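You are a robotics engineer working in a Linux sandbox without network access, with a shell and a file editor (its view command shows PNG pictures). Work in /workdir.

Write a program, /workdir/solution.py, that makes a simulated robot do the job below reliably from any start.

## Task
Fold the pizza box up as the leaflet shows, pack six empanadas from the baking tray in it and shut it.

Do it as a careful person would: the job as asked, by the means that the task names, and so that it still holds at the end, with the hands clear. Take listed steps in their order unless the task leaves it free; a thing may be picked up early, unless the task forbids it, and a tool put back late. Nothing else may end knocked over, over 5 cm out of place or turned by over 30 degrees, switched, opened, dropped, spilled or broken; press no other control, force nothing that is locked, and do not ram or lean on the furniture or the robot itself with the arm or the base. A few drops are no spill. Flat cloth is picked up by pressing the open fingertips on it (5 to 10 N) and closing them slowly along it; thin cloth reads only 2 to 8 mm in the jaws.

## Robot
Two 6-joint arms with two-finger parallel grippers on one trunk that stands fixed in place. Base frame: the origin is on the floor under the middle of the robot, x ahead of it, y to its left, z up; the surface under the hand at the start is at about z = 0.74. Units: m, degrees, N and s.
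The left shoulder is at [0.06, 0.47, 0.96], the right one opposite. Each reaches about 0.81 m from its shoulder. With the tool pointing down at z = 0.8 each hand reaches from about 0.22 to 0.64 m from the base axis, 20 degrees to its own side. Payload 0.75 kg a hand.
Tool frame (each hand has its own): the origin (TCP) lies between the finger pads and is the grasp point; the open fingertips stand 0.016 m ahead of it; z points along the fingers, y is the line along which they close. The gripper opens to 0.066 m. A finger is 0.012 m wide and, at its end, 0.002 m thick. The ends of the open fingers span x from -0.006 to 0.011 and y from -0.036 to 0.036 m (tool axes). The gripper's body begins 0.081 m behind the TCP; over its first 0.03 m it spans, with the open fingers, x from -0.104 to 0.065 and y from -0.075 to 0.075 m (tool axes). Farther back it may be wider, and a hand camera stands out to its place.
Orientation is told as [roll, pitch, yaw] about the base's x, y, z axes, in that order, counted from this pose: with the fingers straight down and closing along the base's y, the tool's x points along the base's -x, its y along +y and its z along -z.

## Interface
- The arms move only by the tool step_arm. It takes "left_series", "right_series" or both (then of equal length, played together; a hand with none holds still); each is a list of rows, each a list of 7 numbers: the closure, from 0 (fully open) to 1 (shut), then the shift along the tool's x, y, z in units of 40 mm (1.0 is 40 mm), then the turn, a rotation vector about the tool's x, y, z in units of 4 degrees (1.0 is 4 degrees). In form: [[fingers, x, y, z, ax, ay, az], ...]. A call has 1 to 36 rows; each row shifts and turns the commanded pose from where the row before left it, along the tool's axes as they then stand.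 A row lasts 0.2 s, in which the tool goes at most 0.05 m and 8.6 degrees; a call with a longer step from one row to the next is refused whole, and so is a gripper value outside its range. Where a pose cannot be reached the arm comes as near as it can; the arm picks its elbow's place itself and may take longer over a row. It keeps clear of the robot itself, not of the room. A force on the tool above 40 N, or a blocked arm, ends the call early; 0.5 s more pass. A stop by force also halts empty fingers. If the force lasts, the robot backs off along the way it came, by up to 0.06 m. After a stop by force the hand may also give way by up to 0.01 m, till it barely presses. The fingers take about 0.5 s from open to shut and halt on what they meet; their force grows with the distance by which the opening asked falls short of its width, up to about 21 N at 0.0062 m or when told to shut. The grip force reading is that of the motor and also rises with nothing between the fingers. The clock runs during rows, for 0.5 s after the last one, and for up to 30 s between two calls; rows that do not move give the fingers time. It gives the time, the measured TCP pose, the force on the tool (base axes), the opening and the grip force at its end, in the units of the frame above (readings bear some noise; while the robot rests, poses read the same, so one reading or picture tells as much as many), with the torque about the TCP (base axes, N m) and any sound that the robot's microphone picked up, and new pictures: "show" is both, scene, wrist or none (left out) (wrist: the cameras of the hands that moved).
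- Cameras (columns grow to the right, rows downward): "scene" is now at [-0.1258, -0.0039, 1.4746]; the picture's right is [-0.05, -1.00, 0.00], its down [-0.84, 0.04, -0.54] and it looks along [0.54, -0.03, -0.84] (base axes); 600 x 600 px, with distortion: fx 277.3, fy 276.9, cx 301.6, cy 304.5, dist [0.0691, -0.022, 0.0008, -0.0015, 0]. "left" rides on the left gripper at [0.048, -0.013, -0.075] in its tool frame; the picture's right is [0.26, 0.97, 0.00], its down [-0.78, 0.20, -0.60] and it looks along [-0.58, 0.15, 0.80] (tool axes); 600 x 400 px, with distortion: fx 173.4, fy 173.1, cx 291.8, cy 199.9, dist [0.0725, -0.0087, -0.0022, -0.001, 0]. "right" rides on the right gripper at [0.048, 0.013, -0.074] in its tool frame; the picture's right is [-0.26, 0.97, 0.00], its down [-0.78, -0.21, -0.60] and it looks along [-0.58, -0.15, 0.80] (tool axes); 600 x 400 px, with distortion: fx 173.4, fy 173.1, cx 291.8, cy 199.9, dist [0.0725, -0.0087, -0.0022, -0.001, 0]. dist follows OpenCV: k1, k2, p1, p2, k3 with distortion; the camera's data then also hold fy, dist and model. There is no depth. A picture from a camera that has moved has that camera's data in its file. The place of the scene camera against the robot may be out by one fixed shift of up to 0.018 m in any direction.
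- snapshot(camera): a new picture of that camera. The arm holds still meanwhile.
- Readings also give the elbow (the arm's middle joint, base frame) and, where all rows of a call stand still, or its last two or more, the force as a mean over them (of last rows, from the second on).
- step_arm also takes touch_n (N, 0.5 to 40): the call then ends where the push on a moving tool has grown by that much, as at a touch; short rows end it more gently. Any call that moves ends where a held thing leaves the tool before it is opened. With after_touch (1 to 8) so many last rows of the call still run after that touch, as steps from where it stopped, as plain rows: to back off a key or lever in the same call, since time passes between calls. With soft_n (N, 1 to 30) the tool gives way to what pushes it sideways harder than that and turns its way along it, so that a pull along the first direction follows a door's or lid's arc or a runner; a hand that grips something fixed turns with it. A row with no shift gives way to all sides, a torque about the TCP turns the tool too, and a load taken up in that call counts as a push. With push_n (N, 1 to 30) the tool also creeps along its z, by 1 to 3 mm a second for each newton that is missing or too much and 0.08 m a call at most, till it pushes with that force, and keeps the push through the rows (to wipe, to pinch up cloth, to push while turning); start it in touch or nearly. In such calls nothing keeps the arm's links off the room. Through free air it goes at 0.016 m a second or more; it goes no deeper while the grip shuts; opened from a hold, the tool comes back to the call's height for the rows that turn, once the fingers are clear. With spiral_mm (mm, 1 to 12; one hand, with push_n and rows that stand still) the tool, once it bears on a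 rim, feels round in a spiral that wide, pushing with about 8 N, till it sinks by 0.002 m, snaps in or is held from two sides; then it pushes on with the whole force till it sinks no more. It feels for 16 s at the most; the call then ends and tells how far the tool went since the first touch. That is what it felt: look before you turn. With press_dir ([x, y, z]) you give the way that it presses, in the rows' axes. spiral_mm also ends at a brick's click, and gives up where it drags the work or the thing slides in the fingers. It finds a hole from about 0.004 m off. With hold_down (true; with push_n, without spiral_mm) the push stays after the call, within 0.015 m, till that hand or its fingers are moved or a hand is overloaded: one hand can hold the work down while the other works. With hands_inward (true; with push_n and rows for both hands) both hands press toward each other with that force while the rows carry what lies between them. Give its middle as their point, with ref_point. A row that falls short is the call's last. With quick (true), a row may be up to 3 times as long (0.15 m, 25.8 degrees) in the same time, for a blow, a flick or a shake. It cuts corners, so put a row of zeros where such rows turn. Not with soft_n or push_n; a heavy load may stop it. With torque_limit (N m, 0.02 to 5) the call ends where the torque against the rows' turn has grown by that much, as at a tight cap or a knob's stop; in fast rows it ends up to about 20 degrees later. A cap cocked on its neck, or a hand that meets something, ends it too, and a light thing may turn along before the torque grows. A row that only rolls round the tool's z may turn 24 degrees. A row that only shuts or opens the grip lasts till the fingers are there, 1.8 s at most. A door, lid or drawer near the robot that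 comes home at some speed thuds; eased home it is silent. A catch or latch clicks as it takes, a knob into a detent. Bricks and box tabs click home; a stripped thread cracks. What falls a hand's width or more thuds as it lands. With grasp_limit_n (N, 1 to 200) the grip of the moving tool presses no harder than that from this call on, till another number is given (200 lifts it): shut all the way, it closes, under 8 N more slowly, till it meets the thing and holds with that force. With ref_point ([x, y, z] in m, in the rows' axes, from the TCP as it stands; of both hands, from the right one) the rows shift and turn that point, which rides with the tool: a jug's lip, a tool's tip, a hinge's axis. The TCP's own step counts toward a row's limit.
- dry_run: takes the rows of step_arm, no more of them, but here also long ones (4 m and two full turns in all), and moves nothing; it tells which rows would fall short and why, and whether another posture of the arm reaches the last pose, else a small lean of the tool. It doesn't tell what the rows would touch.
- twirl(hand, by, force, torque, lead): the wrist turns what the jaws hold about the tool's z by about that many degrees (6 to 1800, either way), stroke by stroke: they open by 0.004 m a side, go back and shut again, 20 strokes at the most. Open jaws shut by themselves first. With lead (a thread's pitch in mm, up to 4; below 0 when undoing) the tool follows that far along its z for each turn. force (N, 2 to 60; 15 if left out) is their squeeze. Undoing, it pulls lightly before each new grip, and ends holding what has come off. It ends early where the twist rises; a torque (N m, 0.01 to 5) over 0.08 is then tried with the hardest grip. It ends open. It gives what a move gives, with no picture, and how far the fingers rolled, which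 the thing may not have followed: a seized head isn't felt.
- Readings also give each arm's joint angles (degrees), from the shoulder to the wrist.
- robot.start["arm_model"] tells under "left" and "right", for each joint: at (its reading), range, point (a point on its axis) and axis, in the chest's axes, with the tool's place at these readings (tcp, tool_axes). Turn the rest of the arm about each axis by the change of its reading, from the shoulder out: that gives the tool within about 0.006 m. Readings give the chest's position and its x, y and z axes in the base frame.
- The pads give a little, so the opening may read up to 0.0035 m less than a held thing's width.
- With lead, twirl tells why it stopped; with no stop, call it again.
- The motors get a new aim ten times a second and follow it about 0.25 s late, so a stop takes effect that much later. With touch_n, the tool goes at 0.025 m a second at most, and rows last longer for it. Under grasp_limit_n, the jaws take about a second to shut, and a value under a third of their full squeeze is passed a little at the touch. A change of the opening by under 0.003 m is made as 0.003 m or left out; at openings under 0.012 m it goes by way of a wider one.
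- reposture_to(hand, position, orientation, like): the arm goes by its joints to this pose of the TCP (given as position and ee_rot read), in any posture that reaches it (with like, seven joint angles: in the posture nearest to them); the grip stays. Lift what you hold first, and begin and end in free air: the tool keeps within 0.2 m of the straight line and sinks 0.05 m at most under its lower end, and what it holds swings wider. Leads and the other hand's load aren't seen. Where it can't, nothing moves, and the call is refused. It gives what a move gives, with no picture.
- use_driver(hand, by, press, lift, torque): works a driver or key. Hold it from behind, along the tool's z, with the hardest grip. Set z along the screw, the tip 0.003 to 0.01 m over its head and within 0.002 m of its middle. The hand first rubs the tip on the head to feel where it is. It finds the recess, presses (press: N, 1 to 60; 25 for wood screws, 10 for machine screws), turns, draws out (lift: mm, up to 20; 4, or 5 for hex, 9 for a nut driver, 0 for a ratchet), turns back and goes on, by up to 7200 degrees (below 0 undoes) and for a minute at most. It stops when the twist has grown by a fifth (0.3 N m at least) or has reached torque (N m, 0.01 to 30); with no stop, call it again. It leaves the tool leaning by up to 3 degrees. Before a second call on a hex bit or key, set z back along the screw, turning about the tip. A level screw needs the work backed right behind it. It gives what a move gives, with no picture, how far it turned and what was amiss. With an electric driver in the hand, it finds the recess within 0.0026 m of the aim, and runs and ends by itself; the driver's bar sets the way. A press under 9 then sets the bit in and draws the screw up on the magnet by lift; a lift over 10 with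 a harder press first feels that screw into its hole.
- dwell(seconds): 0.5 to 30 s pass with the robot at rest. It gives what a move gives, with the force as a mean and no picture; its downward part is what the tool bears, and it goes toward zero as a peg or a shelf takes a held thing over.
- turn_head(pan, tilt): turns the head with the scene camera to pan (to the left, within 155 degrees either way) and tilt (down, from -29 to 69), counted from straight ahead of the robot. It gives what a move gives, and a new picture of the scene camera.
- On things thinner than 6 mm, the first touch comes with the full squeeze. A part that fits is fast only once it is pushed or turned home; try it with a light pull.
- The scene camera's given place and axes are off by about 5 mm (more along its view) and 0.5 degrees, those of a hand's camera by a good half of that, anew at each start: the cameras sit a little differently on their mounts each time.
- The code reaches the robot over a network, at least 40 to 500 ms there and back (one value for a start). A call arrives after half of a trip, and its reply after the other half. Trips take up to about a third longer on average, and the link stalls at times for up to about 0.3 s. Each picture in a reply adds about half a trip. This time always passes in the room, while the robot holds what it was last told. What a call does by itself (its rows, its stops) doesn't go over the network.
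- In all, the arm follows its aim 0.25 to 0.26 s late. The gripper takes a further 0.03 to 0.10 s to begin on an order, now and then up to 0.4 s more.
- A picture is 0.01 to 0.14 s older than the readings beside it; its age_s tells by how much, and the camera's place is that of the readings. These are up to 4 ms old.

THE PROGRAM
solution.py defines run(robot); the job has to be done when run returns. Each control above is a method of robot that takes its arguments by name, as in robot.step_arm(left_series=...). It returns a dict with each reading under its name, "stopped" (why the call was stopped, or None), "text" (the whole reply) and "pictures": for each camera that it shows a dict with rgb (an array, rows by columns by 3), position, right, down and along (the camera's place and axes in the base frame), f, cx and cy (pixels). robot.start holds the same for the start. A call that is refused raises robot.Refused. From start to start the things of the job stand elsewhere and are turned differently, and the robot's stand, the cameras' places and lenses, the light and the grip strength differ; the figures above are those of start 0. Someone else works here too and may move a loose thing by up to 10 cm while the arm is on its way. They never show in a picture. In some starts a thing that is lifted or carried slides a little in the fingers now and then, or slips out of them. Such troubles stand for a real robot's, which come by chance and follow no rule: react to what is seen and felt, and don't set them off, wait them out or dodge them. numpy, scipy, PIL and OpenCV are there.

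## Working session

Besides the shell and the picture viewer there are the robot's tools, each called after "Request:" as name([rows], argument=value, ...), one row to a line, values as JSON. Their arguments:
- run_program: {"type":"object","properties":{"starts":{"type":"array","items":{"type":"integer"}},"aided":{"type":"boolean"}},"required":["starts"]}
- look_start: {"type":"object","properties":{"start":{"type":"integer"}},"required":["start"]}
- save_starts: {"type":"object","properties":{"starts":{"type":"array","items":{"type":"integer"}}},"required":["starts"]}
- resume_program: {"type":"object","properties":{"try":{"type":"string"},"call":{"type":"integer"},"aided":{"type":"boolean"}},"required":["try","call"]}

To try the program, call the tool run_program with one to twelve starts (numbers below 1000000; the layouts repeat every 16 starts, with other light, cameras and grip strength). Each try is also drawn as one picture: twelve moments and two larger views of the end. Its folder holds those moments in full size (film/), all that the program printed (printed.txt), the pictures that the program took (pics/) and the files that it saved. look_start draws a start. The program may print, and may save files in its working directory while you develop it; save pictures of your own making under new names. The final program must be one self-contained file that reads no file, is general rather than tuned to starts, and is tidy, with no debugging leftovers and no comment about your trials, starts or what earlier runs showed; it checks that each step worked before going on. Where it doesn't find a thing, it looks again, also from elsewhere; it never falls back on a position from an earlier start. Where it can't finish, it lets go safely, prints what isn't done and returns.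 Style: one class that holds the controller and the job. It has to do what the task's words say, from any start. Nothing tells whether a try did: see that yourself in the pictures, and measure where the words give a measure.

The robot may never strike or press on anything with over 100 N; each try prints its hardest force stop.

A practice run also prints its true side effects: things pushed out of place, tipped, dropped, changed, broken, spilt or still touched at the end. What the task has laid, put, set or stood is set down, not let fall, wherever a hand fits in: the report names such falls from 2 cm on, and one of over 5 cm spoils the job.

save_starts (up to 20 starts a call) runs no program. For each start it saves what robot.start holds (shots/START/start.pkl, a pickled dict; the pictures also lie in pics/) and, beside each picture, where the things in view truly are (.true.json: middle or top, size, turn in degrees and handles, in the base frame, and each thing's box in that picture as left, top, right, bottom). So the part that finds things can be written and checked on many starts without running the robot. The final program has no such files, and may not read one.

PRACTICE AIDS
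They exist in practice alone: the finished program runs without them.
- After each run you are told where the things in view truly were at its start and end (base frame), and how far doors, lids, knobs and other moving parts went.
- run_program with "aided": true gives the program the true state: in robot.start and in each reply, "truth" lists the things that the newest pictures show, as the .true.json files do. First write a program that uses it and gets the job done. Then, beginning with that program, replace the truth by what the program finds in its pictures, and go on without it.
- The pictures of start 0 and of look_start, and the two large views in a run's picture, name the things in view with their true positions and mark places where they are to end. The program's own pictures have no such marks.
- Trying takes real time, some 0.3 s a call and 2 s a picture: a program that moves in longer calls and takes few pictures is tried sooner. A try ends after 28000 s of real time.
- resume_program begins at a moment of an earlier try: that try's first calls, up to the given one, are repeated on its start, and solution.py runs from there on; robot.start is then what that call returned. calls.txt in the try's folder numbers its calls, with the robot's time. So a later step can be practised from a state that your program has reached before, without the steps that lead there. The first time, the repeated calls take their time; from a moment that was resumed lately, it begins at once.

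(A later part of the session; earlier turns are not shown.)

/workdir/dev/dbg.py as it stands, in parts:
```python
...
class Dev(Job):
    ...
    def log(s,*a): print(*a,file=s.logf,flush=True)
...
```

Request:
run_program(starts=[128,130,131,132,133,134,135,136,137,138,139,141], aided=true)

```text
start 128: the program ran to its end; ended at 1617 s after 1332 calls; force stops 3, the hardest at 48 N; side effects: none; picture: runs/091_start128/film.png
truly, at the start (base frame, m): pizza box middle [0.43, -0.1, 0.741], turned -180.0 degrees; empanada middle [0.49, 0.329, 0.757], turned -161.0 degrees; pizza box inside top [0.43, -0.102, 0.743], turned -180.0 degrees; empanada middle [0.427, 0.233, 0.757], turned 10.0 degrees; empanada middle [0.407, 0.307, 0.757], turned 21.0 degrees; empanada middle [0.51, 0.255, 0.757], turned 18.0 degrees; empanada middle [0.593, 0.277, 0.757], turned -168.0 degrees; empanada middle [0.574, 0.351, 0.757], turned 8.0 degrees; baking tray middle [0.5, 0.292, 0.746], turned -75.0 degrees; pizza box right front ear middle [0.299, 0.037, 0.741], turned to -0.0 degrees (shut 90.0, open 0.0); pizza box right side middle [0.299, -0.1, 0.741], turned to 0.0 degrees (shut 90.0, open 0.0); pizza box front wall middle [0.43, 0.036, 0.741], turned to -0.0 degrees (shut 90.0, open 0.0); pizza box wall top middle [0.43, 0.064, 0.741], turned to 0.0 degrees (shut 90.0, open 0.0); pizza box inner wall middle [0.43, 0.091, 0.741], turned to 0.0 degrees (shut 90.0, open 0.0); pizza box right back ear middle [0.299, -0.236, 0.741], turned to 0.0 degrees (shut 90.0, open 0.0); pizza box back wall middle [0.43, -0.237, 0.741], turned to -0.0 degrees (shut 90.0, open 0.0)
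truly, at the end (base frame, m): pizza box middle [0.354, -0.012, 0.741], turned 176.0 degrees; baking tray middle [0.5, 0.294, 0.746], turned -76.0 degrees
truly, parts that move: pizza box right front ear turns from 90 (shut) to 0 (open) degrees: -0 at the start, -23.4 to 172 on the way, 89.6 at the end; pizza box right side turns from 90 (shut) to 0 (open) degrees: 0 at the start, 0 to 146.6 on the way, 89.5 at the end; pizza box front wall turns from 90 (shut) to 0 (open) degrees: -0 at the start, -0.2 to 91.3 on the way, 89.4 at the end; pizza box wall top turns from 90 (shut) to 0 (open) degrees: 0 at the start, 0 to 97.7 on the way, 87.7 at the end; pizza box inner wall turns from 90 (shut) to 0 (open) degrees: 0 at the start, -0.3 to 109.6 on the way, 91.5 at the end; pizza box right back ear turns from 90 (shut) to 0 (open) degrees: 0 at the start, -23.8 to 170.2 on the way, 90 at the end; pizza box back wall turns from 90 (shut) to 0 (open) degrees: -0 at the start, -1.5 to 90.5 on the way, 87.7 at the end; pizza box lid flap turns from 90 (shut) to 0 (open) degrees: 0 at the start, 0 to 116.7 on the way, 86.1 at the end

start 130: the program ran to its end; ended at 1714 s after 1274 calls; force stops 6, the hardest at 44 N; side effects: none; picture: runs/091_start130/film.png
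truly, at the start (base frame, m): pizza box middle [0.43, -0.1, 0.741], turned -180.0 degrees; empanada middle [0.496, 0.244, 0.757], turned -11.0 degrees; pizza box inside top [0.43, -0.102, 0.743], turned -180.0 degrees; empanada middle [0.579, 0.223, 0.757], turned 163.0 degrees; empanada middle [0.412, 0.265, 0.757], turned -19.0 degrees; empanada middle [0.514, 0.318, 0.757], turned 170.0 degrees; empanada middle [0.598, 0.297, 0.757], turned -21.0 degrees; empanada middle [0.431, 0.339, 0.757], turned -8.0 degrees; pizza box right front ear middle [0.299, 0.037, 0.741], turned to -0.0 degrees (shut 90.0, open 0.0); pizza box right side middle [0.299, -0.1, 0.741], turned to 0.0 degrees (shut 90.0, open 0.0); pizza box front wall middle [0.43, 0.036, 0.741], turned to -0.0 degrees (shut 90.0, open 0.0); pizza box wall top middle [0.43, 0.064, 0.741], turned to 0.0 degrees (shut 90.0, open 0.0); pizza box inner wall middle [0.43, 0.091, 0.741], turned to 0.0 degrees (shut 90.0, open 0.0); pizza box right back ear middle [0.299, -0.236, 0.741], turned to 0.0 degrees (shut 90.0, open 0.0); baking tray middle [0.505, 0.281, 0.746], turned -104.0 degrees; pizza box back wall middle [0.43, -0.237, 0.741], turned to -0.0 degrees (shut 90.0, open 0.0)
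truly, at the end (base frame, m): baking tray middle [0.505, 0.281, 0.746], turned -104.0 degrees
truly, parts that move: pizza box right front ear turns from 90 (shut) to 0 (open) degrees: -0 at the start, -30.3 to 166.7 on the way, 89.6 at the end; pizza box right side turns from 90 (shut) to 0 (open) degrees: 0 at the start, 0 to 148.8 on the way, 89.4 at the end; pizza box front wall turns from 90 (shut) to 0 (open) degrees: -0 at the start, -0.1 to 91.2 on the way, 89.4 at the end; pizza box wall top turns from 90 (shut) to 0 (open) degrees: 0 at the start, 0 to 98.3 on the way, 90.9 at the end; pizza box inner wall turns from 90 (shut) to 0 (open) degrees: 0 at the start, -0.1 to 109.7 on the way, 88.3 at the end; pizza box right back ear turns from 90 (shut) to 0 (open) degrees: 0 at the start, -30.8 to 168.9 on the way, 90.6 at the end; pizza box back wall turns from 90 (shut) to 0 (open) degrees: -0 at the start, -0.5 to 90.5 on the way, 87.5 at the end; pizza box left front ear turns from 90 (shut) to 0 (open) degrees: -0 at the start, -78.8 to 169 on the way, 89.6 at the end

start 131: the program ran to its end; ended at 2175 s after 1418 calls; force stops 8, the hardest at 43 N; side effects: none; picture: runs/091_start131/film.png
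truly, at the start (base frame, m): pizza box middle [0.38, -0.05, 0.741], turned -180.0 degrees; empanada middle [0.501, 0.237, 0.757], turned -179.0 degrees; pizza box inside top [0.38, -0.052, 0.743], turned -180.0 degrees; empanada middle [0.416, 0.245, 0.757], turned -1.0 degrees; empanada middle [0.337, 0.328, 0.757], turned -8.0 degrees; empanada middle [0.33, 0.252, 0.757], turned 168.0 degrees; empanada middle [0.422, 0.32, 0.757], turned 178.0 degrees; empanada middle [0.508, 0.313, 0.757], turned 170.0 degrees; baking tray middle [0.419, 0.282, 0.746], turned 85.0 degrees; pizza box right side middle [0.249, -0.05, 0.741], turned to 0.0 degrees (shut 90.0, open 0.0); pizza box front wall middle [0.38, 0.086, 0.741], turned to -0.0 degrees (shut 90.0, open 0.0); pizza box wall top middle [0.38, 0.114, 0.741], turned to 0.0 degrees (shut 90.0, open 0.0); pizza box inner wall middle [0.38, 0.141, 0.741], turned to 0.0 degrees (shut 90.0, open 0.0); pizza box right front ear middle [0.249, 0.087, 0.741], turned to -0.0 degrees (shut 90.0, open 0.0); pizza box left side middle [0.511, -0.05, 0.741], turned to 0.0 degrees (shut 90.0, open 0.0); pizza box back wall middle [0.38, -0.187, 0.741], turned to -0.0 degrees (shut 90.0, open 0.0)
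truly, at the end (base frame, m): pizza box middle [0.365, -0.041, 0.742], turned 180.0 degrees; empanada middle [0.501, 0.237, 0.757], turned -179.0 degrees; pizza box inside top [0.365, -0.043, 0.743], turned 180.0 degrees; empanada middle [0.416, 0.245, 0.757], turned -1.0 degrees; empanada middle [0.337, 0.328, 0.757], turned -8.0 degrees; empanada middle [0.33, 0.252, 0.757], turned 168.0 degrees; empanada middle [0.422, 0.32, 0.757], turned 178.0 degrees; empanada middle [0.508, 0.313, 0.757], turned 170.0 degrees; pizza box lid flap middle [0.364, -0.424, 0.759], turned to 61.1 degrees (shut 90.0, open 0.0); pizza box lid middle [0.364, -0.308, 0.741], turned to 0.0 degrees (shut 90.0, open 0.0); pizza box left lid wing middle [0.464, -0.312, 0.761], turned to 97.8 degrees (shut 90.0, open 0.0); pizza box right lid wing middle [0.263, -0.311, 0.761], turned to 91.6 degrees (shut 90.0, open 0.0); pizza box back wall middle [0.364, -0.177, 0.742], turned to -0.0 degrees (shut 90.0, open 0.0); pizza box left back ear middle [0.443, -0.147, 0.766], turned to 94.1 degrees (shut 90.0, open 0.0); pizza box right back ear middle [0.285, -0.148, 0.766], turned to 91.0 degrees (shut 90.0, open 0.0); pizza box left side middle [0.471, -0.041, 0.766], turned to 90.8 degrees (shut 90.0, open 0.0)
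truly, parts that move: pizza box right side turns from 90 (shut) to 0 (open) degrees: 0 at the start, 0 to 158.4 on the way, 89.9 at the end; pizza box front wall turns from 90 (shut) to 0 (open) degrees: -0 at the start, -0.2 to 91.1 on the way, 89.4 at the end; pizza box wall top turns from 90 (shut) to 0 (open) degrees: 0 at the start, -0.1 to 97.3 on the way, 92.1 at the end; pizza box inner wall turns from 90 (shut) to 0 (open) degrees: 0 at the start, -1.4 to 108.7 on the way, 87.1 at the end; pizza box right front ear turns from 90 (shut) to 0 (open) degrees: -0 at the start, -70 to 154.2 on the way, 89.6 at the end; pizza box left side turns from 90 (shut) to 0 (open) degrees: 0 at the start, 0 to 160 on the way, 90.8 at the end; pizza box back wall turns from 90 (shut) to 0 (open) degrees: -0 at the start, -0.9 to 0.5 on the way, -0 at the end; pizza box right back ear turns from 90 (shut) to 0 (open) degrees: 0 at the start, -69.9 to 171.8 on the way, 91 at the end

start 132: the program ran to its end; ended at 2153 s after 1356 calls; force stops 12, the hardest at 42 N; side effects: none; picture: runs/091_start132/film.png
truly, at the start (base frame, m): pizza box middle [0.43, -0.1, 0.741], turned -180.0 degrees; empanada middle [0.49, 0.261, 0.757], turned -78.0 degrees; pizza box inside top [0.43, -0.102, 0.743], turned -180.0 degrees; empanada middle [0.391, 0.318, 0.757], turned -68.0 degrees; empanada middle [0.434, 0.424, 0.757], turned -65.0 degrees; empanada middle [0.418, 0.236, 0.757], turned 106.0 degrees; empanada middle [0.462, 0.342, 0.757], turned 113.0 degrees; empanada middle [0.363, 0.399, 0.757], turned -76.0 degrees; pizza box right front ear middle [0.299, 0.037, 0.741], turned to -0.0 degrees (shut 90.0, open 0.0); pizza box right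 side middle [0.299, -0.1, 0.741], turned to 0.0 degrees (shut 90.0, open 0.0); pizza box front wall middle [0.43, 0.036, 0.741], turned to -0.0 degrees (shut 90.0, open 0.0); pizza box wall top middle [0.43, 0.064, 0.741], turned to 0.0 degrees (shut 90.0, open 0.0); pizza box inner wall middle [0.43, 0.091, 0.741], turned to 0.0 degrees (shut 90.0, open 0.0); pizza box right back ear middle [0.299, -0.236, 0.741], turned to 0.0 degrees (shut 90.0, open 0.0); pizza box left front ear middle [0.561, 0.037, 0.741], turned to -0.0 degrees (shut 90.0, open 0.0); baking tray middle [0.426, 0.33, 0.746], turned -161.0 degrees
truly, at the end (base frame, m): pizza box middle [0.359, -0.005, 0.741], turned 176.0 degrees; pizza box wall top middle [0.366, 0.104, 0.791], turned to 90.1 degrees (shut 90.0, open 0.0); pizza box front wall middle [0.366, 0.107, 0.766], turned to 89.4 degrees (shut 90.0, open 0.0); pizza box inner wall middle [0.365, 0.1, 0.766], turned to 89.0 degrees (shut 90.0, open 0.0); pizza box lid flap middle [0.365, 0.095, 0.766], turned to 86.1 degrees (shut 90.0, open 0.0); pizza box lid middle [0.358, -0.012, 0.788], turned to 93.6 degrees (shut 90.0, open 0.0); baking tray middle [0.425, 0.33, 0.746], turned -161.0 degrees; pizza box right lid wing middle [0.258, -0.002, 0.769], turned to 94.4 degrees (shut 90.0, open 0.0); pizza box right side middle [0.253, 0.002, 0.766], turned to 89.8 degrees (shut 90.0, open 0.0); pizza box left side middle [0.465, -0.011, 0.766], turned to 89.4 degrees (shut 90.0, open 0.0); pizza box back wall middle [0.352, -0.117, 0.766], turned to 87.5 degrees (shut 90.0, open 0.0)
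truly, parts that move: pizza box right front ear turns from 90 (shut) to 0 (open) degrees: -0 at the start, -42 to 166.8 on the way, 89.6 at the end; pizza box right side turns from 90 (shut) to 0 (open) degrees: 0 at the start, 0 to 152.3 on the way, 89.8 at the end; pizza box front wall turns from 90 (shut) to 0 (open) degrees: -0 at the start, -0.2 to 91.3 on the way, 89.4 at the end; pizza box wall top turns from 90 (shut) to 0 (open) degrees: 0 at the start, 0 to 98.3 on the way, 90.1 at the end; pizza box inner wall turns from 90 (shut) to 0 (open) degrees: 0 at the start, -1.1 to 109.8 on the way, 89 at the end; pizza box right back ear turns from 90 (shut) to 0 (open) degrees: 0 at the start, -42.5 to 172 on the way, 94.4 at the end; pizza box left front ear turns from 90 (shut) to 0 (open) degrees: -0 at the start, -63.3 to 167.9 on the way, 89.6 at the end; pizza box lid flap turns from 90 (shut) to 0 (open) degrees: 0 at the start, 0 to 111.6 on the way, 86.1 at the end

start 133: the program ran to its end; ended at 2074 s after 1373 calls; force stops 4, the hardest at 41 N; side effects: none; picture: runs/091_start133/film.png
truly, at the start (base frame, m): pizza box middle [0.43, -0.1, 0.741], turned -180.0 degrees; empanada middle [0.523, 0.365, 0.757], turned -126.0 degrees; pizza box inside top [0.43, -0.102, 0.743], turned -180.0 degrees; empanada middle [0.408, 0.237, 0.757], turned -139.0 degrees; empanada middle [0.466, 0.416, 0.757], turned -137.0 degrees; empanada middle [0.351, 0.287, 0.757], turned 45.0 degrees; empanada middle [0.465, 0.301, 0.757], turned 52.0 degrees; empanada middle [0.409, 0.351, 0.757], turned -129.0 degrees; pizza box right front ear middle [0.299, 0.037, 0.741], turned to -0.0 degrees (shut 90.0, open 0.0); pizza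 box front wall middle [0.43, 0.036, 0.741], turned to -0.0 degrees (shut 90.0, open 0.0); pizza box wall top middle [0.43, 0.064, 0.741], turned to 0.0 degrees (shut 90.0, open 0.0); pizza box right side middle [0.299, -0.1, 0.741], turned to 0.0 degrees (shut 90.0, open 0.0); pizza box inner wall middle [0.43, 0.091, 0.741], turned to 0.0 degrees (shut 90.0, open 0.0); pizza box left front ear middle [0.561, 0.037, 0.741], turned to -0.0 degrees (shut 90.0, open 0.0); baking tray middle [0.437, 0.326, 0.746], turned 138.0 degrees; pizza box left side middle [0.561, -0.1, 0.741], turned to 0.0 degrees (shut 90.0, open 0.0)
truly, at the end (base frame, m): pizza box middle [0.349, -0.009, 0.741], turned 178.0 degrees; baking tray middle [0.438, 0.323, 0.746], turned 140.0 degrees
truly, parts that move: pizza box right front ear turns from 90 (shut) to 0 (open) degrees: -0 at the start, -73.4 to 162.2 on the way, 89.6 at the end; pizza box front wall turns from 90 (shut) to 0 (open) degrees: -0 at the start, -0.3 to 91.2 on the way, 89.4 at the end; pizza box wall top turns from 90 (shut) to 0 (open) degrees: 0 at the start, 0 to 98 on the way, 93 at the end; pizza box right side turns from 90 (shut) to 0 (open) degrees: 0 at the start, 0 to 159.5 on the way, 89.5 at the end; pizza box inner wall turns from 90 (shut) to 0 (open) degrees: 0 at the start, -0.1 to 109.1 on the way, 86.2 at the end; pizza box left front ear turns from 90 (shut) to 0 (open) degrees: -0 at the start, -78.9 to 163 on the way, 89.6 at the end; pizza box left side turns from 90 (shut) to 0 (open) degrees: 0 at the start, 0 to 162.1 on the way, 89.8 at the end; pizza box right back ear turns from 90 (shut) to 0 (open) degrees: 0 at the start, -73.4 to 172 on the way, 93.7 at the end

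start 134: the program ran to its end; ended at 2166 s after 1258 calls; force stops 3, the hardest at 40 N; side effects: pizza box lid is still touched; picture: runs/091_start134/film.png
truly, at the start (base frame, m): pizza box middle [0.43, -0.1, 0.741], turned -180.0 degrees; empanada middle [0.372, 0.327, 0.757], turned -13.0 degrees; pizza box inside top [0.43, -0.102, 0.743], turned -180.0 degrees; empanada middle [0.453, 0.299, 0.757], turned 165.0 degrees; empanada middle [0.51, 0.199, 0.757], turned 158.0 degrees; empanada middle [0.535, 0.271, 0.757], turned -26.0 degrees; empanada middle [0.347, 0.255, 0.757], turned -24.0 degrees; empanada middle [0.429, 0.227, 0.757], turned -16.0 degrees; pizza box right side middle [0.299, -0.1, 0.741], turned to 0.0 degrees (shut 90.0, open 0.0); pizza box right front ear middle [0.299, 0.037, 0.741], turned to -0.0 degrees (shut 90.0, open 0.0); pizza box front wall middle [0.43, 0.036, 0.741], turned to -0.0 degrees (shut 90.0, open 0.0); baking tray middle [0.441, 0.263, 0.746], turned -109.0 degrees; pizza box wall top middle [0.43, 0.064, 0.741], turned to 0.0 degrees (shut 90.0, open 0.0); pizza box inner wall middle [0.43, 0.091, 0.741], turned to 0.0 degrees (shut 90.0, open 0.0); pizza box right back ear middle [0.299, -0.236, 0.741], turned to 0.0 degrees (shut 90.0, open 0.0); pizza box back wall middle [0.43, -0.237, 0.741], turned to -0.0 degrees (shut 90.0, open 0.0)
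truly, at the end (base frame, m): pizza box middle [0.345, 0.001, 0.741], turned -179.0 degrees; empanada middle [0.406, -0.044, 0.756], turned -88.0 degrees; pizza box inside top [0.345, -0.001, 0.743], turned -179.0 degrees; empanada middle [0.349, -0.045, 0.756], turned -89.0 degrees; empanada middle [0.294, -0.046, 0.756], turned 87.0 degrees; empanada middle [0.402, 0.033, 0.756], turned -93.0 degrees; empanada middle [0.347, 0.038, 0.756], turned -90.0 degrees; empanada middle [0.29, 0.038, 0.756], turned 87.0 degrees; pizza box lid middle [0.346, -0.021, 0.848], turned to 56.7 degrees (shut 90.0, open 0.0); pizza box lid flap middle [0.344, 0.087, 0.896], turned to 60.5 degrees (shut 90.0, open 0.0); pizza box left lid wing middle [0.447, -0.006, 0.833], turned to 91.5 degrees (shut 90.0, open 0.0); pizza box right lid wing middle [0.246, -0.009, 0.834], turned to 96.6 degrees (shut 90.0, open 0.0); pizza box back wall middle [0.347, -0.111, 0.766], turned to 90.6 degrees (shut 90.0, open 0.0); pizza box wall top middle [0.344, 0.109, 0.791], turned to 89.4 degrees (shut 90.0, open 0.0); pizza box left back ear middle [0.426, -0.104, 0.766], turned to 94.6 degrees (shut 90.0, open 0.0); pizza box left side middle [0.452, 0.002, 0.766], turned to 89.2 degrees (shut 90.0, open 0.0)
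truly, parts that move: pizza box right side turns from 90 (shut) to 0 (open) degrees: 0 at the start, 0 to 154.8 on the way, 89.8 at the end; pizza box right front ear turns from 90 (shut) to 0 (open) degrees: -0 at the start, -61.3 to 157 on the way, 89.6 at the end; pizza box front wall turns from 90 (shut) to 0 (open) degrees: -0 at the start, -0.2 to 91.1 on the way, 89.4 at the end; pizza box wall top turns from 90 (shut) to 0 (open) degrees: 0 at the start, -0.1 to 98.4 on the way, 89.4 at the end; pizza box inner wall turns from 90 (shut) to 0 (open) degrees: 0 at the start, -1 to 109.1 on the way, 89.7 at the end; pizza box right back ear turns from 90 (shut) to 0 (open) degrees: 0 at the start, -61.8 to 170.8 on the way, 93.6 at the end; pizza box back wall turns from 90 (shut) to 0 (open) degrees: -0 at the start, -1.4 to 90.6 on the way, 90.6 at the end; pizza box left front ear turns from 90 (shut) to 0 (open) degrees: -0 at the start, -77.9 to 167.4 on the way, 89.6 at the end

start 135: the program ran to its end; ended at 1708 s after 1254 calls; force stops 3, the hardest at 40 N; side effects: none; picture: runs/091_start135/film.png
truly, at the start (base frame, m): pizza box middle [0.38, -0.15, 0.741], turned -180.0 degrees; empanada middle [0.4, 0.216, 0.757], turned -8.0 degrees; pizza box inside top [0.38, -0.152, 0.743], turned -180.0 degrees; empanada middle [0.485, 0.199, 0.757], turned 174.0 degrees; empanada middle [0.5, 0.273, 0.757], turned 163.0 degrees; empanada middle [0.316, 0.233, 0.757], turned 161.0 degrees; empanada middle [0.331, 0.307, 0.757], turned -15.0 degrees; empanada middle [0.416, 0.29, 0.757], turned 171.0 degrees; baking tray middle [0.408, 0.253, 0.746], turned 78.0 degrees; pizza box right front ear middle [0.249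, -0.013, 0.741], turned to -0.0 degrees (shut 90.0, open 0.0); pizza box front wall middle [0.38, -0.014, 0.741], turned to -0.0 degrees (shut 90.0, open 0.0); pizza box right side middle [0.249, -0.15, 0.741], turned to 0.0 degrees (shut 90.0, open 0.0); pizza box wall top middle [0.38, 0.014, 0.741], turned to 0.0 degrees (shut 90.0, open 0.0); pizza box inner wall middle [0.38, 0.041, 0.741], turned to 0.0 degrees (shut 90.0, open 0.0); pizza box left front ear middle [0.511, -0.013, 0.741], turned to -0.0 degrees (shut 90.0, open 0.0); pizza box right back ear middle [0.249, -0.286, 0.741], turned to 0.0 degrees (shut 90.0, open 0.0)
truly, at the end (base frame, m): pizza box middle [0.369, -0.002, 0.741], turned 177.0 degrees; baking tray middle [0.408, 0.253, 0.746], turned 79.0 degrees
truly, parts that move: pizza box right front ear turns from 90 (shut) to 0 (open) degrees: -0 at the start, -28.7 to 155.5 on the way, 89.6 at the end; pizza box front wall turns from 90 (shut) to 0 (open) degrees: -0 at the start, -0.2 to 91.4 on the way, 89.4 at the end; pizza box right side turns from 90 (shut) to 0 (open) degrees: 0 at the start, 0 to 148.8 on the way, 89.3 at the end; pizza box wall top turns from 90 (shut) to 0 (open) degrees: 0 at the start, 0 to 98.4 on the way, 89.6 at the end; pizza box inner wall turns from 90 (shut) to 0 (open) degrees: 0 at the start, 0 to 105.2 on the way, 89.5 at the end; pizza box left front ear turns from 90 (shut) to 0 (open) degrees: -0 at the start, -78.9 to 170.1 on the way, 89.6 at the end; pizza box right back ear turns from 90 (shut) to 0 (open) degrees: 0 at the start, -29 to 167.6 on the way, 90.1 at the end; pizza box lid flap turns from 90 (shut) to 0 (open) degrees: 0 at the start, 0 to 110.5 on the way, 88.7 at the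 end

start 136: the program ran to its end; ended at 2116 s after 1335 calls; force stops 6, the hardest at 40 N; side effects: none; picture: runs/091_start136/film.png
truly, at the start (base frame, m): pizza box middle [0.43, -0.1, 0.741], turned -180.0 degrees; empanada middle [0.516, 0.297, 0.757], turned 172.0 degrees; pizza box inside top [0.43, -0.102, 0.743], turned -180.0 degrees; empanada middle [0.5, 0.223, 0.757], turned -9.0 degrees; empanada middle [0.432, 0.315, 0.757], turned -6.0 degrees; empanada middle [0.6, 0.279, 0.757], turned -19.0 degrees; empanada middle [0.416, 0.241, 0.757], turned -17.0 degrees; empanada middle [0.584, 0.205, 0.757], turned 165.0 degrees; pizza box right front ear middle [0.299, 0.037, 0.741], turned to -0.0 degrees (shut 90.0, open 0.0); pizza box right side middle [0.299, -0.1, 0.741], turned to 0.0 degrees (shut 90.0, open 0.0); pizza box front wall middle [0.43, 0.036, 0.741], turned to -0.0 degrees (shut 90.0, open 0.0); pizza box wall top middle [0.43, 0.064, 0.741], turned to 0.0 degrees (shut 90.0, open 0.0); pizza box inner wall middle [0.43, 0.091, 0.741], turned to 0.0 degrees (shut 90.0, open 0.0); pizza box right back ear middle [0.299, -0.236, 0.741], turned to 0.0 degrees (shut 90.0, open 0.0); baking tray middle [0.508, 0.26, 0.746], turned -102.0 degrees; pizza box back wall middle [0.43, -0.237, 0.741], turned to -0.0 degrees (shut 90.0, open 0.0)
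truly, at the end (base frame, m): baking tray middle [0.507, 0.258, 0.746], turned -102.0 degrees
truly, parts that move: pizza box right front ear turns from 90 (shut) to 0 (open) degrees: -0 at the start, -76.4 to 155.7 on the way, 89.6 at the end; pizza box right side turns from 90 (shut) to 0 (open) degrees: 0 at the start, 0 to 160.3 on the way, 90.5 at the end; pizza box front wall turns from 90 (shut) to 0 (open) degrees: -0 at the start, -0.2 to 91 on the way, 89.4 at the end; pizza box wall top turns from 90 (shut) to 0 (open) degrees: 0 at the start, -0.1 to 97.4 on the way, 91.2 at the end; pizza box inner wall turns from 90 (shut) to 0 (open) degrees: 0 at the start, 0 to 105.3 on the way, 87.9 at the end; pizza box right back ear turns from 90 (shut) to 0 (open) degrees: 0 at the start, -76.3 to 172 on the way, 94.2 at the end; pizza box back wall turns from 90 (shut) to 0 (open) degrees: -0 at the start, -0.8 to 90.6 on the way, 87.6 at the end; pizza box left front ear turns from 90 (shut) to 0 (open) degrees: -0 at the start, -69.1 to 168.4 on the way, 89.6 at the end

start 137: the program ran to its end; ended at 2054 s after 1350 calls; force stops 4, the hardest at 40 N; side effects: none; picture: runs/091_start137/film.png
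truly, at the start (base frame, m): pizza box middle [0.43, -0.1, 0.741], turned -180.0 degrees; empanada middle [0.462, 0.309, 0.757], turned 105.0 degrees; pizza box inside top [0.43, -0.102, 0.743], turned -180.0 degrees; empanada middle [0.444, 0.393, 0.757], turned -81.0 degrees; empanada middle [0.388, 0.293, 0.757], turned -74.0 degrees; empanada middle [0.406, 0.209, 0.757], turned 108.0 degrees; empanada middle [0.48, 0.225, 0.757], turned 97.0 degrees; empanada middle [0.37, 0.377, 0.757], turned 95.0 degrees; pizza box right front ear middle [0.299, 0.037, 0.741], turned to -0.0 degrees (shut 90.0, open 0.0); pizza box right side middle [0.299, -0.1, 0.741], turned to 0.0 degrees (shut 90.0, open 0.0); baking tray middle [0.425, 0.301, 0.746], turned 12.0 degrees; pizza box front wall middle [0.43, 0.036, 0.741], turned to -0.0 degrees (shut 90.0, open 0.0); pizza box wall top middle [0.43, 0.064, 0.741], turned to 0.0 degrees (shut 90.0, open 0.0); pizza box inner wall middle [0.43, 0.091, 0.741], turned to 0.0 degrees (shut 90.0, open 0.0); pizza box right back ear middle [0.299, -0.236, 0.741], turned to 0.0 degrees (shut 90.0, open 0.0); pizza box back wall middle [0.43, -0.237, 0.741], turned to -0.0 degrees (shut 90.0, open 0.0)
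truly, at the end (base frame, m): pizza box middle [0.355, -0.022, 0.741], turned 180.0 degrees; baking tray middle [0.425, 0.301, 0.746], turned 12.0 degrees
truly, parts that move: pizza box right front ear turns from 90 (shut) to 0 (open) degrees: -0 at the start, -28 to 169.7 on the way, 89.6 at the end; pizza box right side turns from 90 (shut) to 0 (open) degrees: 0 at the start, 0 to 148.1 on the way, 89.2 at the end; pizza box front wall turns from 90 (shut) to 0 (open) degrees: -0 at the start, -0.2 to 90.9 on the way, 89.4 at the end; pizza box wall top turns from 90 (shut) to 0 (open) degrees: 0 at the start, -0.5 to 97.6 on the way, 89.8 at the end; pizza box inner wall turns from 90 (shut) to 0 (open) degrees: 0 at the start, -0.1 to 109.3 on the way, 89.4 at the end; pizza box right back ear turns from 90 (shut) to 0 (open) degrees: 0 at the start, -28.1 to 172 on the way, 93.8 at the end; pizza box back wall turns from 90 (shut) to 0 (open) degrees: -0 at the start, -0.8 to 90.6 on the way, 87.3 at the end; pizza box lid flap turns from 90 (shut) to 0 (open) degrees: 0 at the start, 0 to 110.4 on the way, 88.1 at the end

start 138: the program ran to its end; ended at 1741 s after 1274 calls; force stops 3, the hardest at 40 N; side effects: none; picture: runs/091_start138/film.png
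truly, at the start (base frame, m): pizza box middle [0.38, -0.15, 0.741], turned -180.0 degrees; empanada middle [0.288, 0.28, 0.757], turned -1.0 degrees; pizza box inside top [0.38, -0.152, 0.743], turned -180.0 degrees; empanada middle [0.374, 0.282, 0.757], turned -175.0 degrees; empanada middle [0.376, 0.206, 0.757], turned 6.0 degrees; empanada middle [0.46, 0.284, 0.757], turned 177.0 degrees; empanada middle [0.462, 0.208, 0.757], turned -172.0 degrees; empanada middle [0.29, 0.204, 0.757], turned 175.0 degrees; pizza box right front ear middle [0.249, -0.013, 0.741], turned to -0.0 degrees (shut 90.0, open 0.0); pizza box right side middle [0.249, -0.15, 0.741], turned to 0.0 degrees (shut 90.0, open 0.0); pizza box front wall middle [0.38, -0.014, 0.741], turned to -0.0 degrees (shut 90.0, open 0.0); pizza box wall top middle [0.38, 0.014, 0.741], turned to 0.0 degrees (shut 90.0, open 0.0); pizza box inner wall middle [0.38, 0.041, 0.741], turned to 0.0 degrees (shut 90.0, open 0.0); pizza box right back ear middle [0.249, -0.286, 0.741], turned to 0.0 degrees (shut 90.0, open 0.0); pizza box left front ear middle [0.511, -0.013, 0.741], turned to -0.0 degrees (shut 90.0, open 0.0); baking tray middle [0.375, 0.244, 0.746], turned 92.0 degrees
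truly, at the end (base frame, m): baking tray middle [0.375, 0.244, 0.746], turned 92.0 degrees
truly, parts that move: pizza box right front ear turns from 90 (shut) to 0 (open) degrees: -0 at the start, -37.5 to 168.9 on the way, 89.6 at the end; pizza box right side turns from 90 (shut) to 0 (open) degrees: 0 at the start, 0 to 150.6 on the way, 89.7 at the end; pizza box front wall turns from 90 (shut) to 0 (open) degrees: -0 at the start, -0.2 to 91.1 on the way, 89.4 at the end; pizza box wall top turns from 90 (shut) to 0 (open) degrees: 0 at the start, 0 to 98.5 on the way, 91.7 at the end; pizza box inner wall turns from 90 (shut) to 0 (open) degrees: 0 at the start, -1.3 to 109.4 on the way, 87.4 at the end; pizza box right back ear turns from 90 (shut) to 0 (open) degrees: 0 at the start, -38.2 to 171.2 on the way, 91.6 at the end; pizza box left front ear turns from 90 (shut) to 0 (open) degrees: -0 at the start, -72.1 to 168.7 on the way, 89.6 at the end; pizza box back wall turns from 90 (shut) to 0 (open) degrees: -0 at the start, -0.4 to 90.5 on the way, 87.5 at the end

start 139: the program ran to its end; ended at 1792 s after 1357 calls; force stops 3, the hardest at 42 N; side effects: none; picture: runs/091_start139/film.png
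truly, at the start (base frame, m): pizza box middle [0.43, -0.1, 0.741], turned -180.0 degrees; empanada middle [0.498, 0.297, 0.757], turned 52.0 degrees; pizza box inside top [0.43, -0.102, 0.743], turned -180.0 degrees; empanada middle [0.554, 0.363, 0.757], turned -134.0 degrees; empanada middle [0.384, 0.282, 0.757], turned 55.0 degrees; empanada middle [0.442, 0.232, 0.757], turned 44.0 degrees; empanada middle [0.496, 0.412, 0.757], turned 42.0 degrees; empanada middle [0.44, 0.347, 0.757], turned -127.0 degrees; baking tray middle [0.469, 0.322, 0.746], turned -41.0 degrees; pizza box right front ear middle [0.299, 0.037, 0.741], turned to -0.0 degrees (shut 90.0, open 0.0); pizza box right side middle [0.299, -0.1, 0.741], turned to 0.0 degrees (shut 90.0, open 0.0); pizza box front wall middle [0.43, 0.036, 0.741], turned to -0.0 degrees (shut 90.0, open 0.0); pizza box wall top middle [0.43, 0.064, 0.741], turned to 0.0 degrees (shut 90.0, open 0.0); pizza box inner wall middle [0.43, 0.091, 0.741], turned to 0.0 degrees (shut 90.0, open 0.0); pizza box right back ear middle [0.299, -0.236, 0.741], turned to 0.0 degrees (shut 90.0, open 0.0); pizza box back wall middle [0.43, -0.237, 0.741], turned to -0.0 degrees (shut 90.0, open 0.0)
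truly, at the end (base frame, m): baking tray middle [0.469, 0.322, 0.746], turned -41.0 degrees
truly, parts that move: pizza box right front ear turns from 90 (shut) to 0 (open) degrees: -0 at the start, -24.3 to 161.2 on the way, 89.6 at the end; pizza box right side turns from 90 (shut) to 0 (open) degrees: 0 at the start, 0 to 147.1 on the way, 89.4 at the end; pizza box front wall turns from 90 (shut) to 0 (open) degrees: -0 at the start, -0.2 to 91.4 on the way, 89.4 at the end; pizza box wall top turns from 90 (shut) to 0 (open) degrees: 0 at the start, -0.3 to 96.9 on the way, 89.4 at the end; pizza box inner wall turns from 90 (shut) to 0 (open) degrees: 0 at the start, 0 to 109.1 on the way, 89.8 at the end; pizza box right back ear turns from 90 (shut) to 0 (open) degrees: 0 at the start, -24.6 to 169.2 on the way, 90.3 at the end; pizza box back wall turns from 90 (shut) to 0 (open) degrees: -0 at the start, -0.8 to 90.5 on the way, 87.5 at the end; pizza box lid flap turns from 90 (shut) to 0 (open) degrees: 0 at the start, 0 to 111.6 on the way, 86.2 at the end

start 141: the program ran to its end; ended at 1910 s after 1504 calls; force stops 14, the hardest at 46 N; side effects: none; picture: runs/091_start141/film.png
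truly, at the start (base frame, m): pizza box middle [0.43, -0.1, 0.741], turned -180.0 degrees; empanada middle [0.544, 0.278, 0.757], turned -161.0 degrees; pizza box inside top [0.43, -0.102, 0.743], turned -180.0 degrees; empanada middle [0.376, 0.241, 0.757], turned -174.0 degrees; empanada middle [0.443, 0.334, 0.757], turned -164.0 degrees; empanada middle [0.359, 0.315, 0.757], turned 10.0 degrees; empanada middle [0.46, 0.259, 0.757], turned 17.0 degrees; empanada middle [0.527, 0.352, 0.757], turned -172.0 degrees; pizza box right front ear middle [0.299, 0.037, 0.741], turned to -0.0 degrees (shut 90.0, open 0.0); pizza box right side middle [0.299, -0.1, 0.741], turned to 0.0 degrees (shut 90.0, open 0.0); baking tray middle [0.452, 0.296, 0.746], turned 103.0 degrees; pizza box front wall middle [0.43, 0.036, 0.741], turned to -0.0 degrees (shut 90.0, open 0.0); pizza box wall top middle [0.43, 0.064, 0.741], turned to 0.0 degrees (shut 90.0, open 0.0); pizza box inner wall middle [0.43, 0.091, 0.741], turned to 0.0 degrees (shut 90.0, open 0.0); pizza box right back ear middle [0.299, -0.236, 0.741], turned to 0.0 degrees (shut 90.0, open 0.0); pizza box back wall middle [0.43, -0.237, 0.741], turned to -0.0 degrees (shut 90.0, open 0.0)
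truly, at the end (base frame, m): pizza box middle [0.365, -0.014, 0.741], turned 176.0 degrees; baking tray middle [0.451, 0.296, 0.746], turned 103.0 degrees
truly, parts that move: pizza box right front ear turns from 90 (shut) to 0 (open) degrees: -0 at the start, -27.1 to 168.9 on the way, 89.6 at the end; pizza box right side turns from 90 (shut) to 0 (open) degrees: 0 at the start, 0 to 148 on the way, 89.3 at the end; pizza box front wall turns from 90 (shut) to 0 (open) degrees: -0 at the start, -0.2 to 91.3 on the way, 89.4 at the end; pizza box wall top turns from 90 (shut) to 0 (open) degrees: 0 at the start, -0.1 to 98.1 on the way, 91.3 at the end; pizza box inner wall turns from 90 (shut) to 0 (open) degrees: 0 at the start, 0 to 103 on the way, 87.8 at the end; pizza box right back ear turns from 90 (shut) to 0 (open) degrees: 0 at the start, -27.5 to 171 on the way, 89.4 at the end; pizza box back wall turns from 90 (shut) to 0 (open) degrees: -0 at the start, -0.6 to 90.5 on the way, 87.5 at the end; pizza box left front ear turns from 90 (shut) to 0 (open) degrees: -0 at the start, -73.1 to 167.7 on the way, 89.6 at the end
```

```bash
cd /workdir; for d in runs/091_*; do echo "$d: $(grep -E '^== |GIVEUP|ERROR' $d/log.txt | sed -E 's/== ([0-9]) t=([0-9]+).*/\1:\2/' | cut -c1-70 | tr '\n' ' ')"; done; python3 - <<'E'
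import re,glob,collections
R=collections.defaultdict(list)
for d in sorted(glob.glob('/workdir/runs/091_*')):
    for l in open(d+'/log.txt'):
        if l.startswith('  X'):
            p=l.split(); t=re.findall(r'\[(\S+) (\S+) (\S+) (\S+)\]',l)
            R[int(p[1]),int(p[2])].append('%s:%s/%s(%s)'%(d[-3:],'>'.join(x[2] for x in t),t[-1][1] if t[-1][0]=='?' else int(t[-1][0])+int(t[-1][1])-90,t[-1][3].split(',')[-1]))
for k in sorted(R): print(k,'  '.join(R[k]))
E
```

```text
runs/091_start128: 0:92 1:359 2:479 3:514 4:612 5:671 6:1158 7:1215 8:1434 9:1616 
runs/091_start130: 0:101 1:422 2:589 3:627 4:725 5:788 6:1236 7:1299 8:1513 9:1714 
runs/091_start131: 0:103 1:853 2:1032 3:1077 4:1181 5:1254 ERROR Traceback (most recent call last): 
runs/091_start132: 0:113 1:528 2:763 3:825 4:929 5:1002 6:1572 7:1649 8:1898 ERROR Traceback (most recent call last): 
runs/091_start133: 0:107 1:543 2:704 3:746 4:860 5:929 6:1525 7:1595 8:1850 9:2074 
runs/091_start134: 0:117 1:519 2:686 3:733 GIVEUP lock the inner wall the box does not slide into place lock_fron 4:1099 5:1179 6:1783 7:1864 8:2125 ERROR Traceback (most recent call last): 
runs/091_start135: 0:100 1:480 2:650 3:702 4:792 5:857 6:1216 7:1268 8:1504 9:1708 
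runs/091_start136: 0:112 1:492 2:694 3:739 4:860 5:933 6:1524 7:1619 8:1871 9:2116 
runs/091_start137: 0:108 1:553 2:726 3:768 4:872 5:944 6:1498 7:1555 8:1803 9:2054 
runs/091_start138: 0:97 1:414 2:566 3:604 4:694 5:760 6:1199 7:1262 8:1562 9:1741 
runs/091_start139: 0:97 1:509 2:658 3:696 4:784 5:850 6:1330 7:1392 8:1616 9:1792 
runs/091_start141: 0:94 1:445 2:582 3:619 4:712 5:773 6:1484 7:1542 8:1746 9:1909 
(28, -5) 133:65>89>107>109/76(4)  135:65>86>104>105/75(4)  138:68>90>105>106/76(5)  139:64>83>101>104/76(4)  141:68>90>106>110/76(5)
(28, 0) 128:67>86>107>110/76(-1)  130:62>79>95>98/76(0)  132:62>80>92>97/76(0)  133:61>79>97>99/76(-1)  135:63>79>93>95/76(-1)  136:64>77>96>98/76(-1)  137:60>72>88>94/76(0)  138:63>81>95>98/76(-1)  139:63>74>91>93/76(0)  141:63>80>98>103/76(-1)
(28, 5) 128:68>78>95>98/76(-6)  130:62>70>86>89/76(-5)  132:62>70>84>86/76(-5)  136:64>69>85>89/76(-5)  137:60>65>81>82/76(-5)
(31, -5) 128:72>96>111>117/76(5)  130:68>91>103>108/76(5)  132:66>88>105>106/76(4)  133:67>88>104>107/76(4)  135:68>87>102>106/75(4)  136:67>89>106>109/75(5)  137:64>83>98>100/76(4)  138:70>88>107>109/76(5)  139:66>84>100>104/76(5)  141:67>90>108>108/76(4)
(31, 0) 128:71>87>102>104/76(0)  130:66>86>96>99/75(0)  132:67>81>93>97/76(-1)  133:67>81>96>98/76(-1)  135:67>76>90>92/76(-2)  136:67>77>89>95/76(-3)  137:63>73>88>90/76(-1)  138:68>85>97>98/76(-1)  139:66>75>90>93/76(-1)  141:69>81>96>101/76(-1)
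(31, 5) 128:67>80>95>98/76(-5)  130:62>73>86>89/76(-4)  132:62>71>85>88/76(-5)  133:61>73>87>89/76(-5)  135:63>73>85>88/76(-5)  136:64>72>86>88/76(-5)  137:60>66>80>82/77(-5)  138:63>74>87>90/76(-5)  139:63>68>83>85/76(-5)  141:63>75>88>92/76(-5)
(34, -5) 128:74>94>110>114/75(4)  130:70>89>105>107/75(5)  132:67>88>102>105/76(5)  136:68>90>107>108/76(5)  137:66>85>100>103/76(5)
(34, 0) 128:70>87>101>105/76(0)  130:64>79>93>99/76(0)  132:64>80>94>96/76(0)  133:64>82>96>99/76(0)  135:65>80>94>96/76(0)  136:64>81>94>99/76(0)  137:62>75>88>94/76(0)  138:65>81>98>100/76(1)  139:63>78>90>94/76(0)  141:65>82>97>101/76(-1)
(34, 5) 133:61>74>85>90/76(-5)  135:63>73>85>86/75(-5)  138:63>76>86>91/76(-5)  139:63>71>83>86/76(-5)  141:63>76>89>93/76(-5)
(37, 0) 128:69>88>104>107/75(0)  132:65>79>95>97/76(0)  133:63>80>93>99/73(-1)  135:63>79>95>102/72(-1)  137:60>75>89>95/73(-2)
```

```bash
cd /workdir && for d in runs/091_*; do echo "-- ${d:14}"; grep -E '^  [FRB] ' $d/log.txt | sed -E 's/>>\[[^]]*\]//g; s/ -?[0-9]+,(-?[0-9]+)\]/ \1]/g' | cut -c1-230; awk '/^  R/{f=1} f' $d/log.txt | grep -v '^  R' | sed -E 's/>>\[[^]]*\]//g' | cut -c1-150 | head -3; done
```

```text
-- 128
  F False 64:z0 [85 68 68 0] 65:z1 [85 68 68 0] 68:z1 [85 71 68 0] 72:z0 [85 76 79 0] 76:z0 [86 79 84 0] 80:z1 [86 82 83 0] 82:z6 [86 83 80 0] 84:z12 [86 83 80 -1]
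  B 74:z-3 [86 79 95 -1]
  R True 64:z-0 [85 68 68 1] 65:z-0 [85 70 69 1] 68:z1 [85 72 91 1] 72:z1 [86 76 104 1] 76:z0 [86 80 108 0] 80:z-3 [87 84 108 0] 82:z-3 [87 86 107 0] 84:z-3 [87 87 107 0]
    86:z-1 [87 88 90 6,0] 87:z-1 [87 89 89 6,0] [88 94 86 6,0]
L75 t1611 l0.73 (360 -15 -3.5) e(-0 -1 0) top=98[88] back=92[88] lid=89[94] flap=90[86] fe-=84[90]
   
-- 130
  F True 64:z-1 [86 68 62 0] 65:z1 [86 68 62 0] 68:z2 [86 71 62 0] 72:z3 [85 75 71 0] 76:z2 [86 79 76 0] 80:z-1 [86 83 73 0] 82:z-0 [87 85 67 0] 84:z-0 [87 86 61 0]
  B 74:z-1 [86 79 84 0]
  R True 64:z-0 [84 69 62 1] 65:z1 [84 70 62 1] 68:z1 [85 72 83 1] 72:z3 [86 76 97 1] 76:z1 [86 80 100 0] 80:z-3 [87 84 97 0] 82:z-3 [87 85 90 0] 84:z-3 [87 87 90 0]
    86:z-1 [87 88 90 14,0] 87:z-1 [87 89 89 14,0] [88 93 86 14,0]
L74 t1708 l0.73 (367 2 -3.0) e(-2 0 -0) top=97[91] back=92[88] lid=89[93] flap=90[86] s+=94[89] fe-=84[90] be+=96[89]
   
-- 131
-- 132
  F True 64:z-1 [86 68 62 0] 65:z-1 [86 69 62 0] 68:z1 [86 71 62 0] 72:z-1 [86 76 70 0] 76:z-0 [86 80 74 0] 80:z-2 [87 83 73 0] 82:z-2 [87 86 64 0] 84:z-2 [87 87 57 0]
  B 74:z-3 [86 79 82 -1]
  R True 64:z-2 [84 70 62 -0] 65:z-1 [85 70 62 -0] 68:z-1 [85 73 78 -0] 72:z-1 [86 77 95 -0] 76:z-1 [86 80 97 -1] 80:z-4 [87 84 95 -1] 82:z-3 [87 86 90 -1] 84:z-2 [87 87 90 -1]
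ERROR Traceback (most recent call last):
  File "solution.py", line 1545, in steps_from
    try: step(); break
-- 133
  R True 64:z10 [85 67 62 -2] 65:z11 [84 67 62 -2] 68:z12 [84 70 75 -2] 72:z13 [85 73 90 -2] 76:z10 [86 77 97 -3] 80:z6 [86 82 94 -3] 82:z6 [87 84 90 -3] 84:z7 [87 85 90 -3]
    86:z10 [87 86 90 6,-3] 87:z9 [87 87 90 6,-3] [87 91 88 6,-3]
L78 t2067 l0.70 (354 -10 -1.9) e(-2 -1 0) top=97[93] inner=91[86] back=92[87] lid=87[91] flap=91[88] s+=94[90] fe-=84[90]
   
-- 134
-- 135
  R True 64:z11 [84 66 63 1] 65:z11 [84 67 64 1] 68:z11 [84 70 79 0] 72:z11 [85 73 94 0] 76:z11 [86 76 101 -1] 80:z8 [86 80 100 -1] 82:z8 [86 82 96 -1]  84:z7 [87 84 95 -2]
    86:z10 [87 85 90 11,-2] 87:z10 [87 86 90 11,-1] [87 90 89 11,-1]
L72 t1702 l0.73 (370 -2 -2.8) e(-4 -1 0) top=95[90] back=92[87] lid=87[90] flap=90[89] fe-=84[90] be+=94[89]
   
-- 136
  F True 64:z-0 [86 68 64 0] 65:z0 [86 69 64 1] 68:z1 [86 71 64 1] 72:z1 [86 76 72 1] 76:z1 [86 79 74 1] 80:z-1 [87 83 71 1] 82:z-1 [87 85 66 1] 84:z-1 [87 87 58 0]
  B 74:z-3 [86 79 84 -1]
  R True 64:z-0 [84 70 64 1] 65:z0 [84 70 64 1] 68:z1 [85 73 78 1] 72:z1 [86 76 96 1] 76:z0 [86 80 103 1] 80:z-2 [87 84 101 1] 82:z-3 [87 86 94 0] 84:z-2 [87 87 90 0]
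    86:z-1 [87 89 90 4,0] 87:z-1 [87 90 89 4,1] [88 94 86 4,1]
L75 t2109 l0.65 (353 -1 -0.5) e(-1 -1 0) top=98[91] back=94[88] lid=89[94] flap=90[86] s+=94[90] fe-=84[90] be+=94[89]
   
-- 137
  F False 64:z11 [84 67 60 0] 65:z10 [84 68 60 0] 68:z8 [85 71 60 0] 72:z9 [85 74 73 0] 76:z11 [86 76 76 0] 80:z11 [86 80 75 0] 82:z8 [86 83 73 0] 84:z9 [87 84 69 0]
  B 74:z8 [86 77 81 -1]
  R True 64:z11 [84 67 60 0] 65:z12 [84 68 60 0] 68:z12 [84 70 79 0] 72:z12 [85 73 93 0] 76:z10 [86 77 100 0] 80:z6 [86 81 100 0] 82:z8 [86 83 95 -1] 84:z7 [87 85 92 -1]
    86:z11 [87 85 90 7,-1] 87:z11 [87 86 90 7,-1] [87 91 88 7,0]
L76 t2048 l0.71 (356 -18 -0.2) e(-1 1 -0) top=96[90] back=91[87] lid=89[91] flap=90[88] s-=84[89] fe-=85[90] be+=94[89] w+=103[97]
   
-- 138
  R True 64:z-1 [85 68 63 0] 65:z0 [85 69 64 0] 68:z2 [85 72 81 0] 72:z4 [85 75 96 0] 76:z-1 [86 79 101 0] 80:z-3 [87 84 99 0] 82:z-4 [87 86 92 0] 84:z-3 [87 87 90 -1]
    86:z-2 [87 89 90 10,0] 87:z-1 [87 89 89 10,0] [88 93 87 10,0]
L75 t1735 l0.72 (363 -3 -3.9) e(-1 0 -1) inner=93[87] back=92[88] lid=90[93] flap=90[86] s+=94[90] fe-=85[90]
   
-- 139
  R True 64:z0 [85 68 63 -1] 65:z-0 [86 69 63 -1] 68:z0 [85 73 75 -0] 72:z1 [86 76 88 -1] 76:z-1 [86 80 94 -1] 80:z-3 [87 84 91 -1] 82:z-3 [87 85 90 -1] 84:z-1 [87 86 90 -1]
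    86:z-1 [87 88 90 6,-1] 87:z-1 [87 89 89 6,-1] [88 93 86 6,-1]
L80 t1786 l0.74 (358 -6 -2.6) e(-3 -1 0) top=98[89] back=93[88] lid=89[94] flap=90[86] fe-=84[90]
   
-- 141
  R True 64:z-0 [85 69 63 -2] 65:z-1 [85 70 63 -2] 68:z1 [85 73 77 -2] 72:z-0 [86 77 94 -2] 76:z1 [86 80 100 -2] 80:z-2 [87 84 97 -2] 82:z-2 [87 86 93 -2] 84:z-1 [87 87 90 -3]
    86:z-1 [87 89 90 8,-2] 87:z1 [87 89 89 8,-2] [88 93 87 8,-2]
L85 t1904 l0.76 (360 -13 -3.4) e(-2 -1 1) top=98[91] back=92[88] lid=89[93] flap=90[86] s+=96[90] fe-=84[90]
   
```

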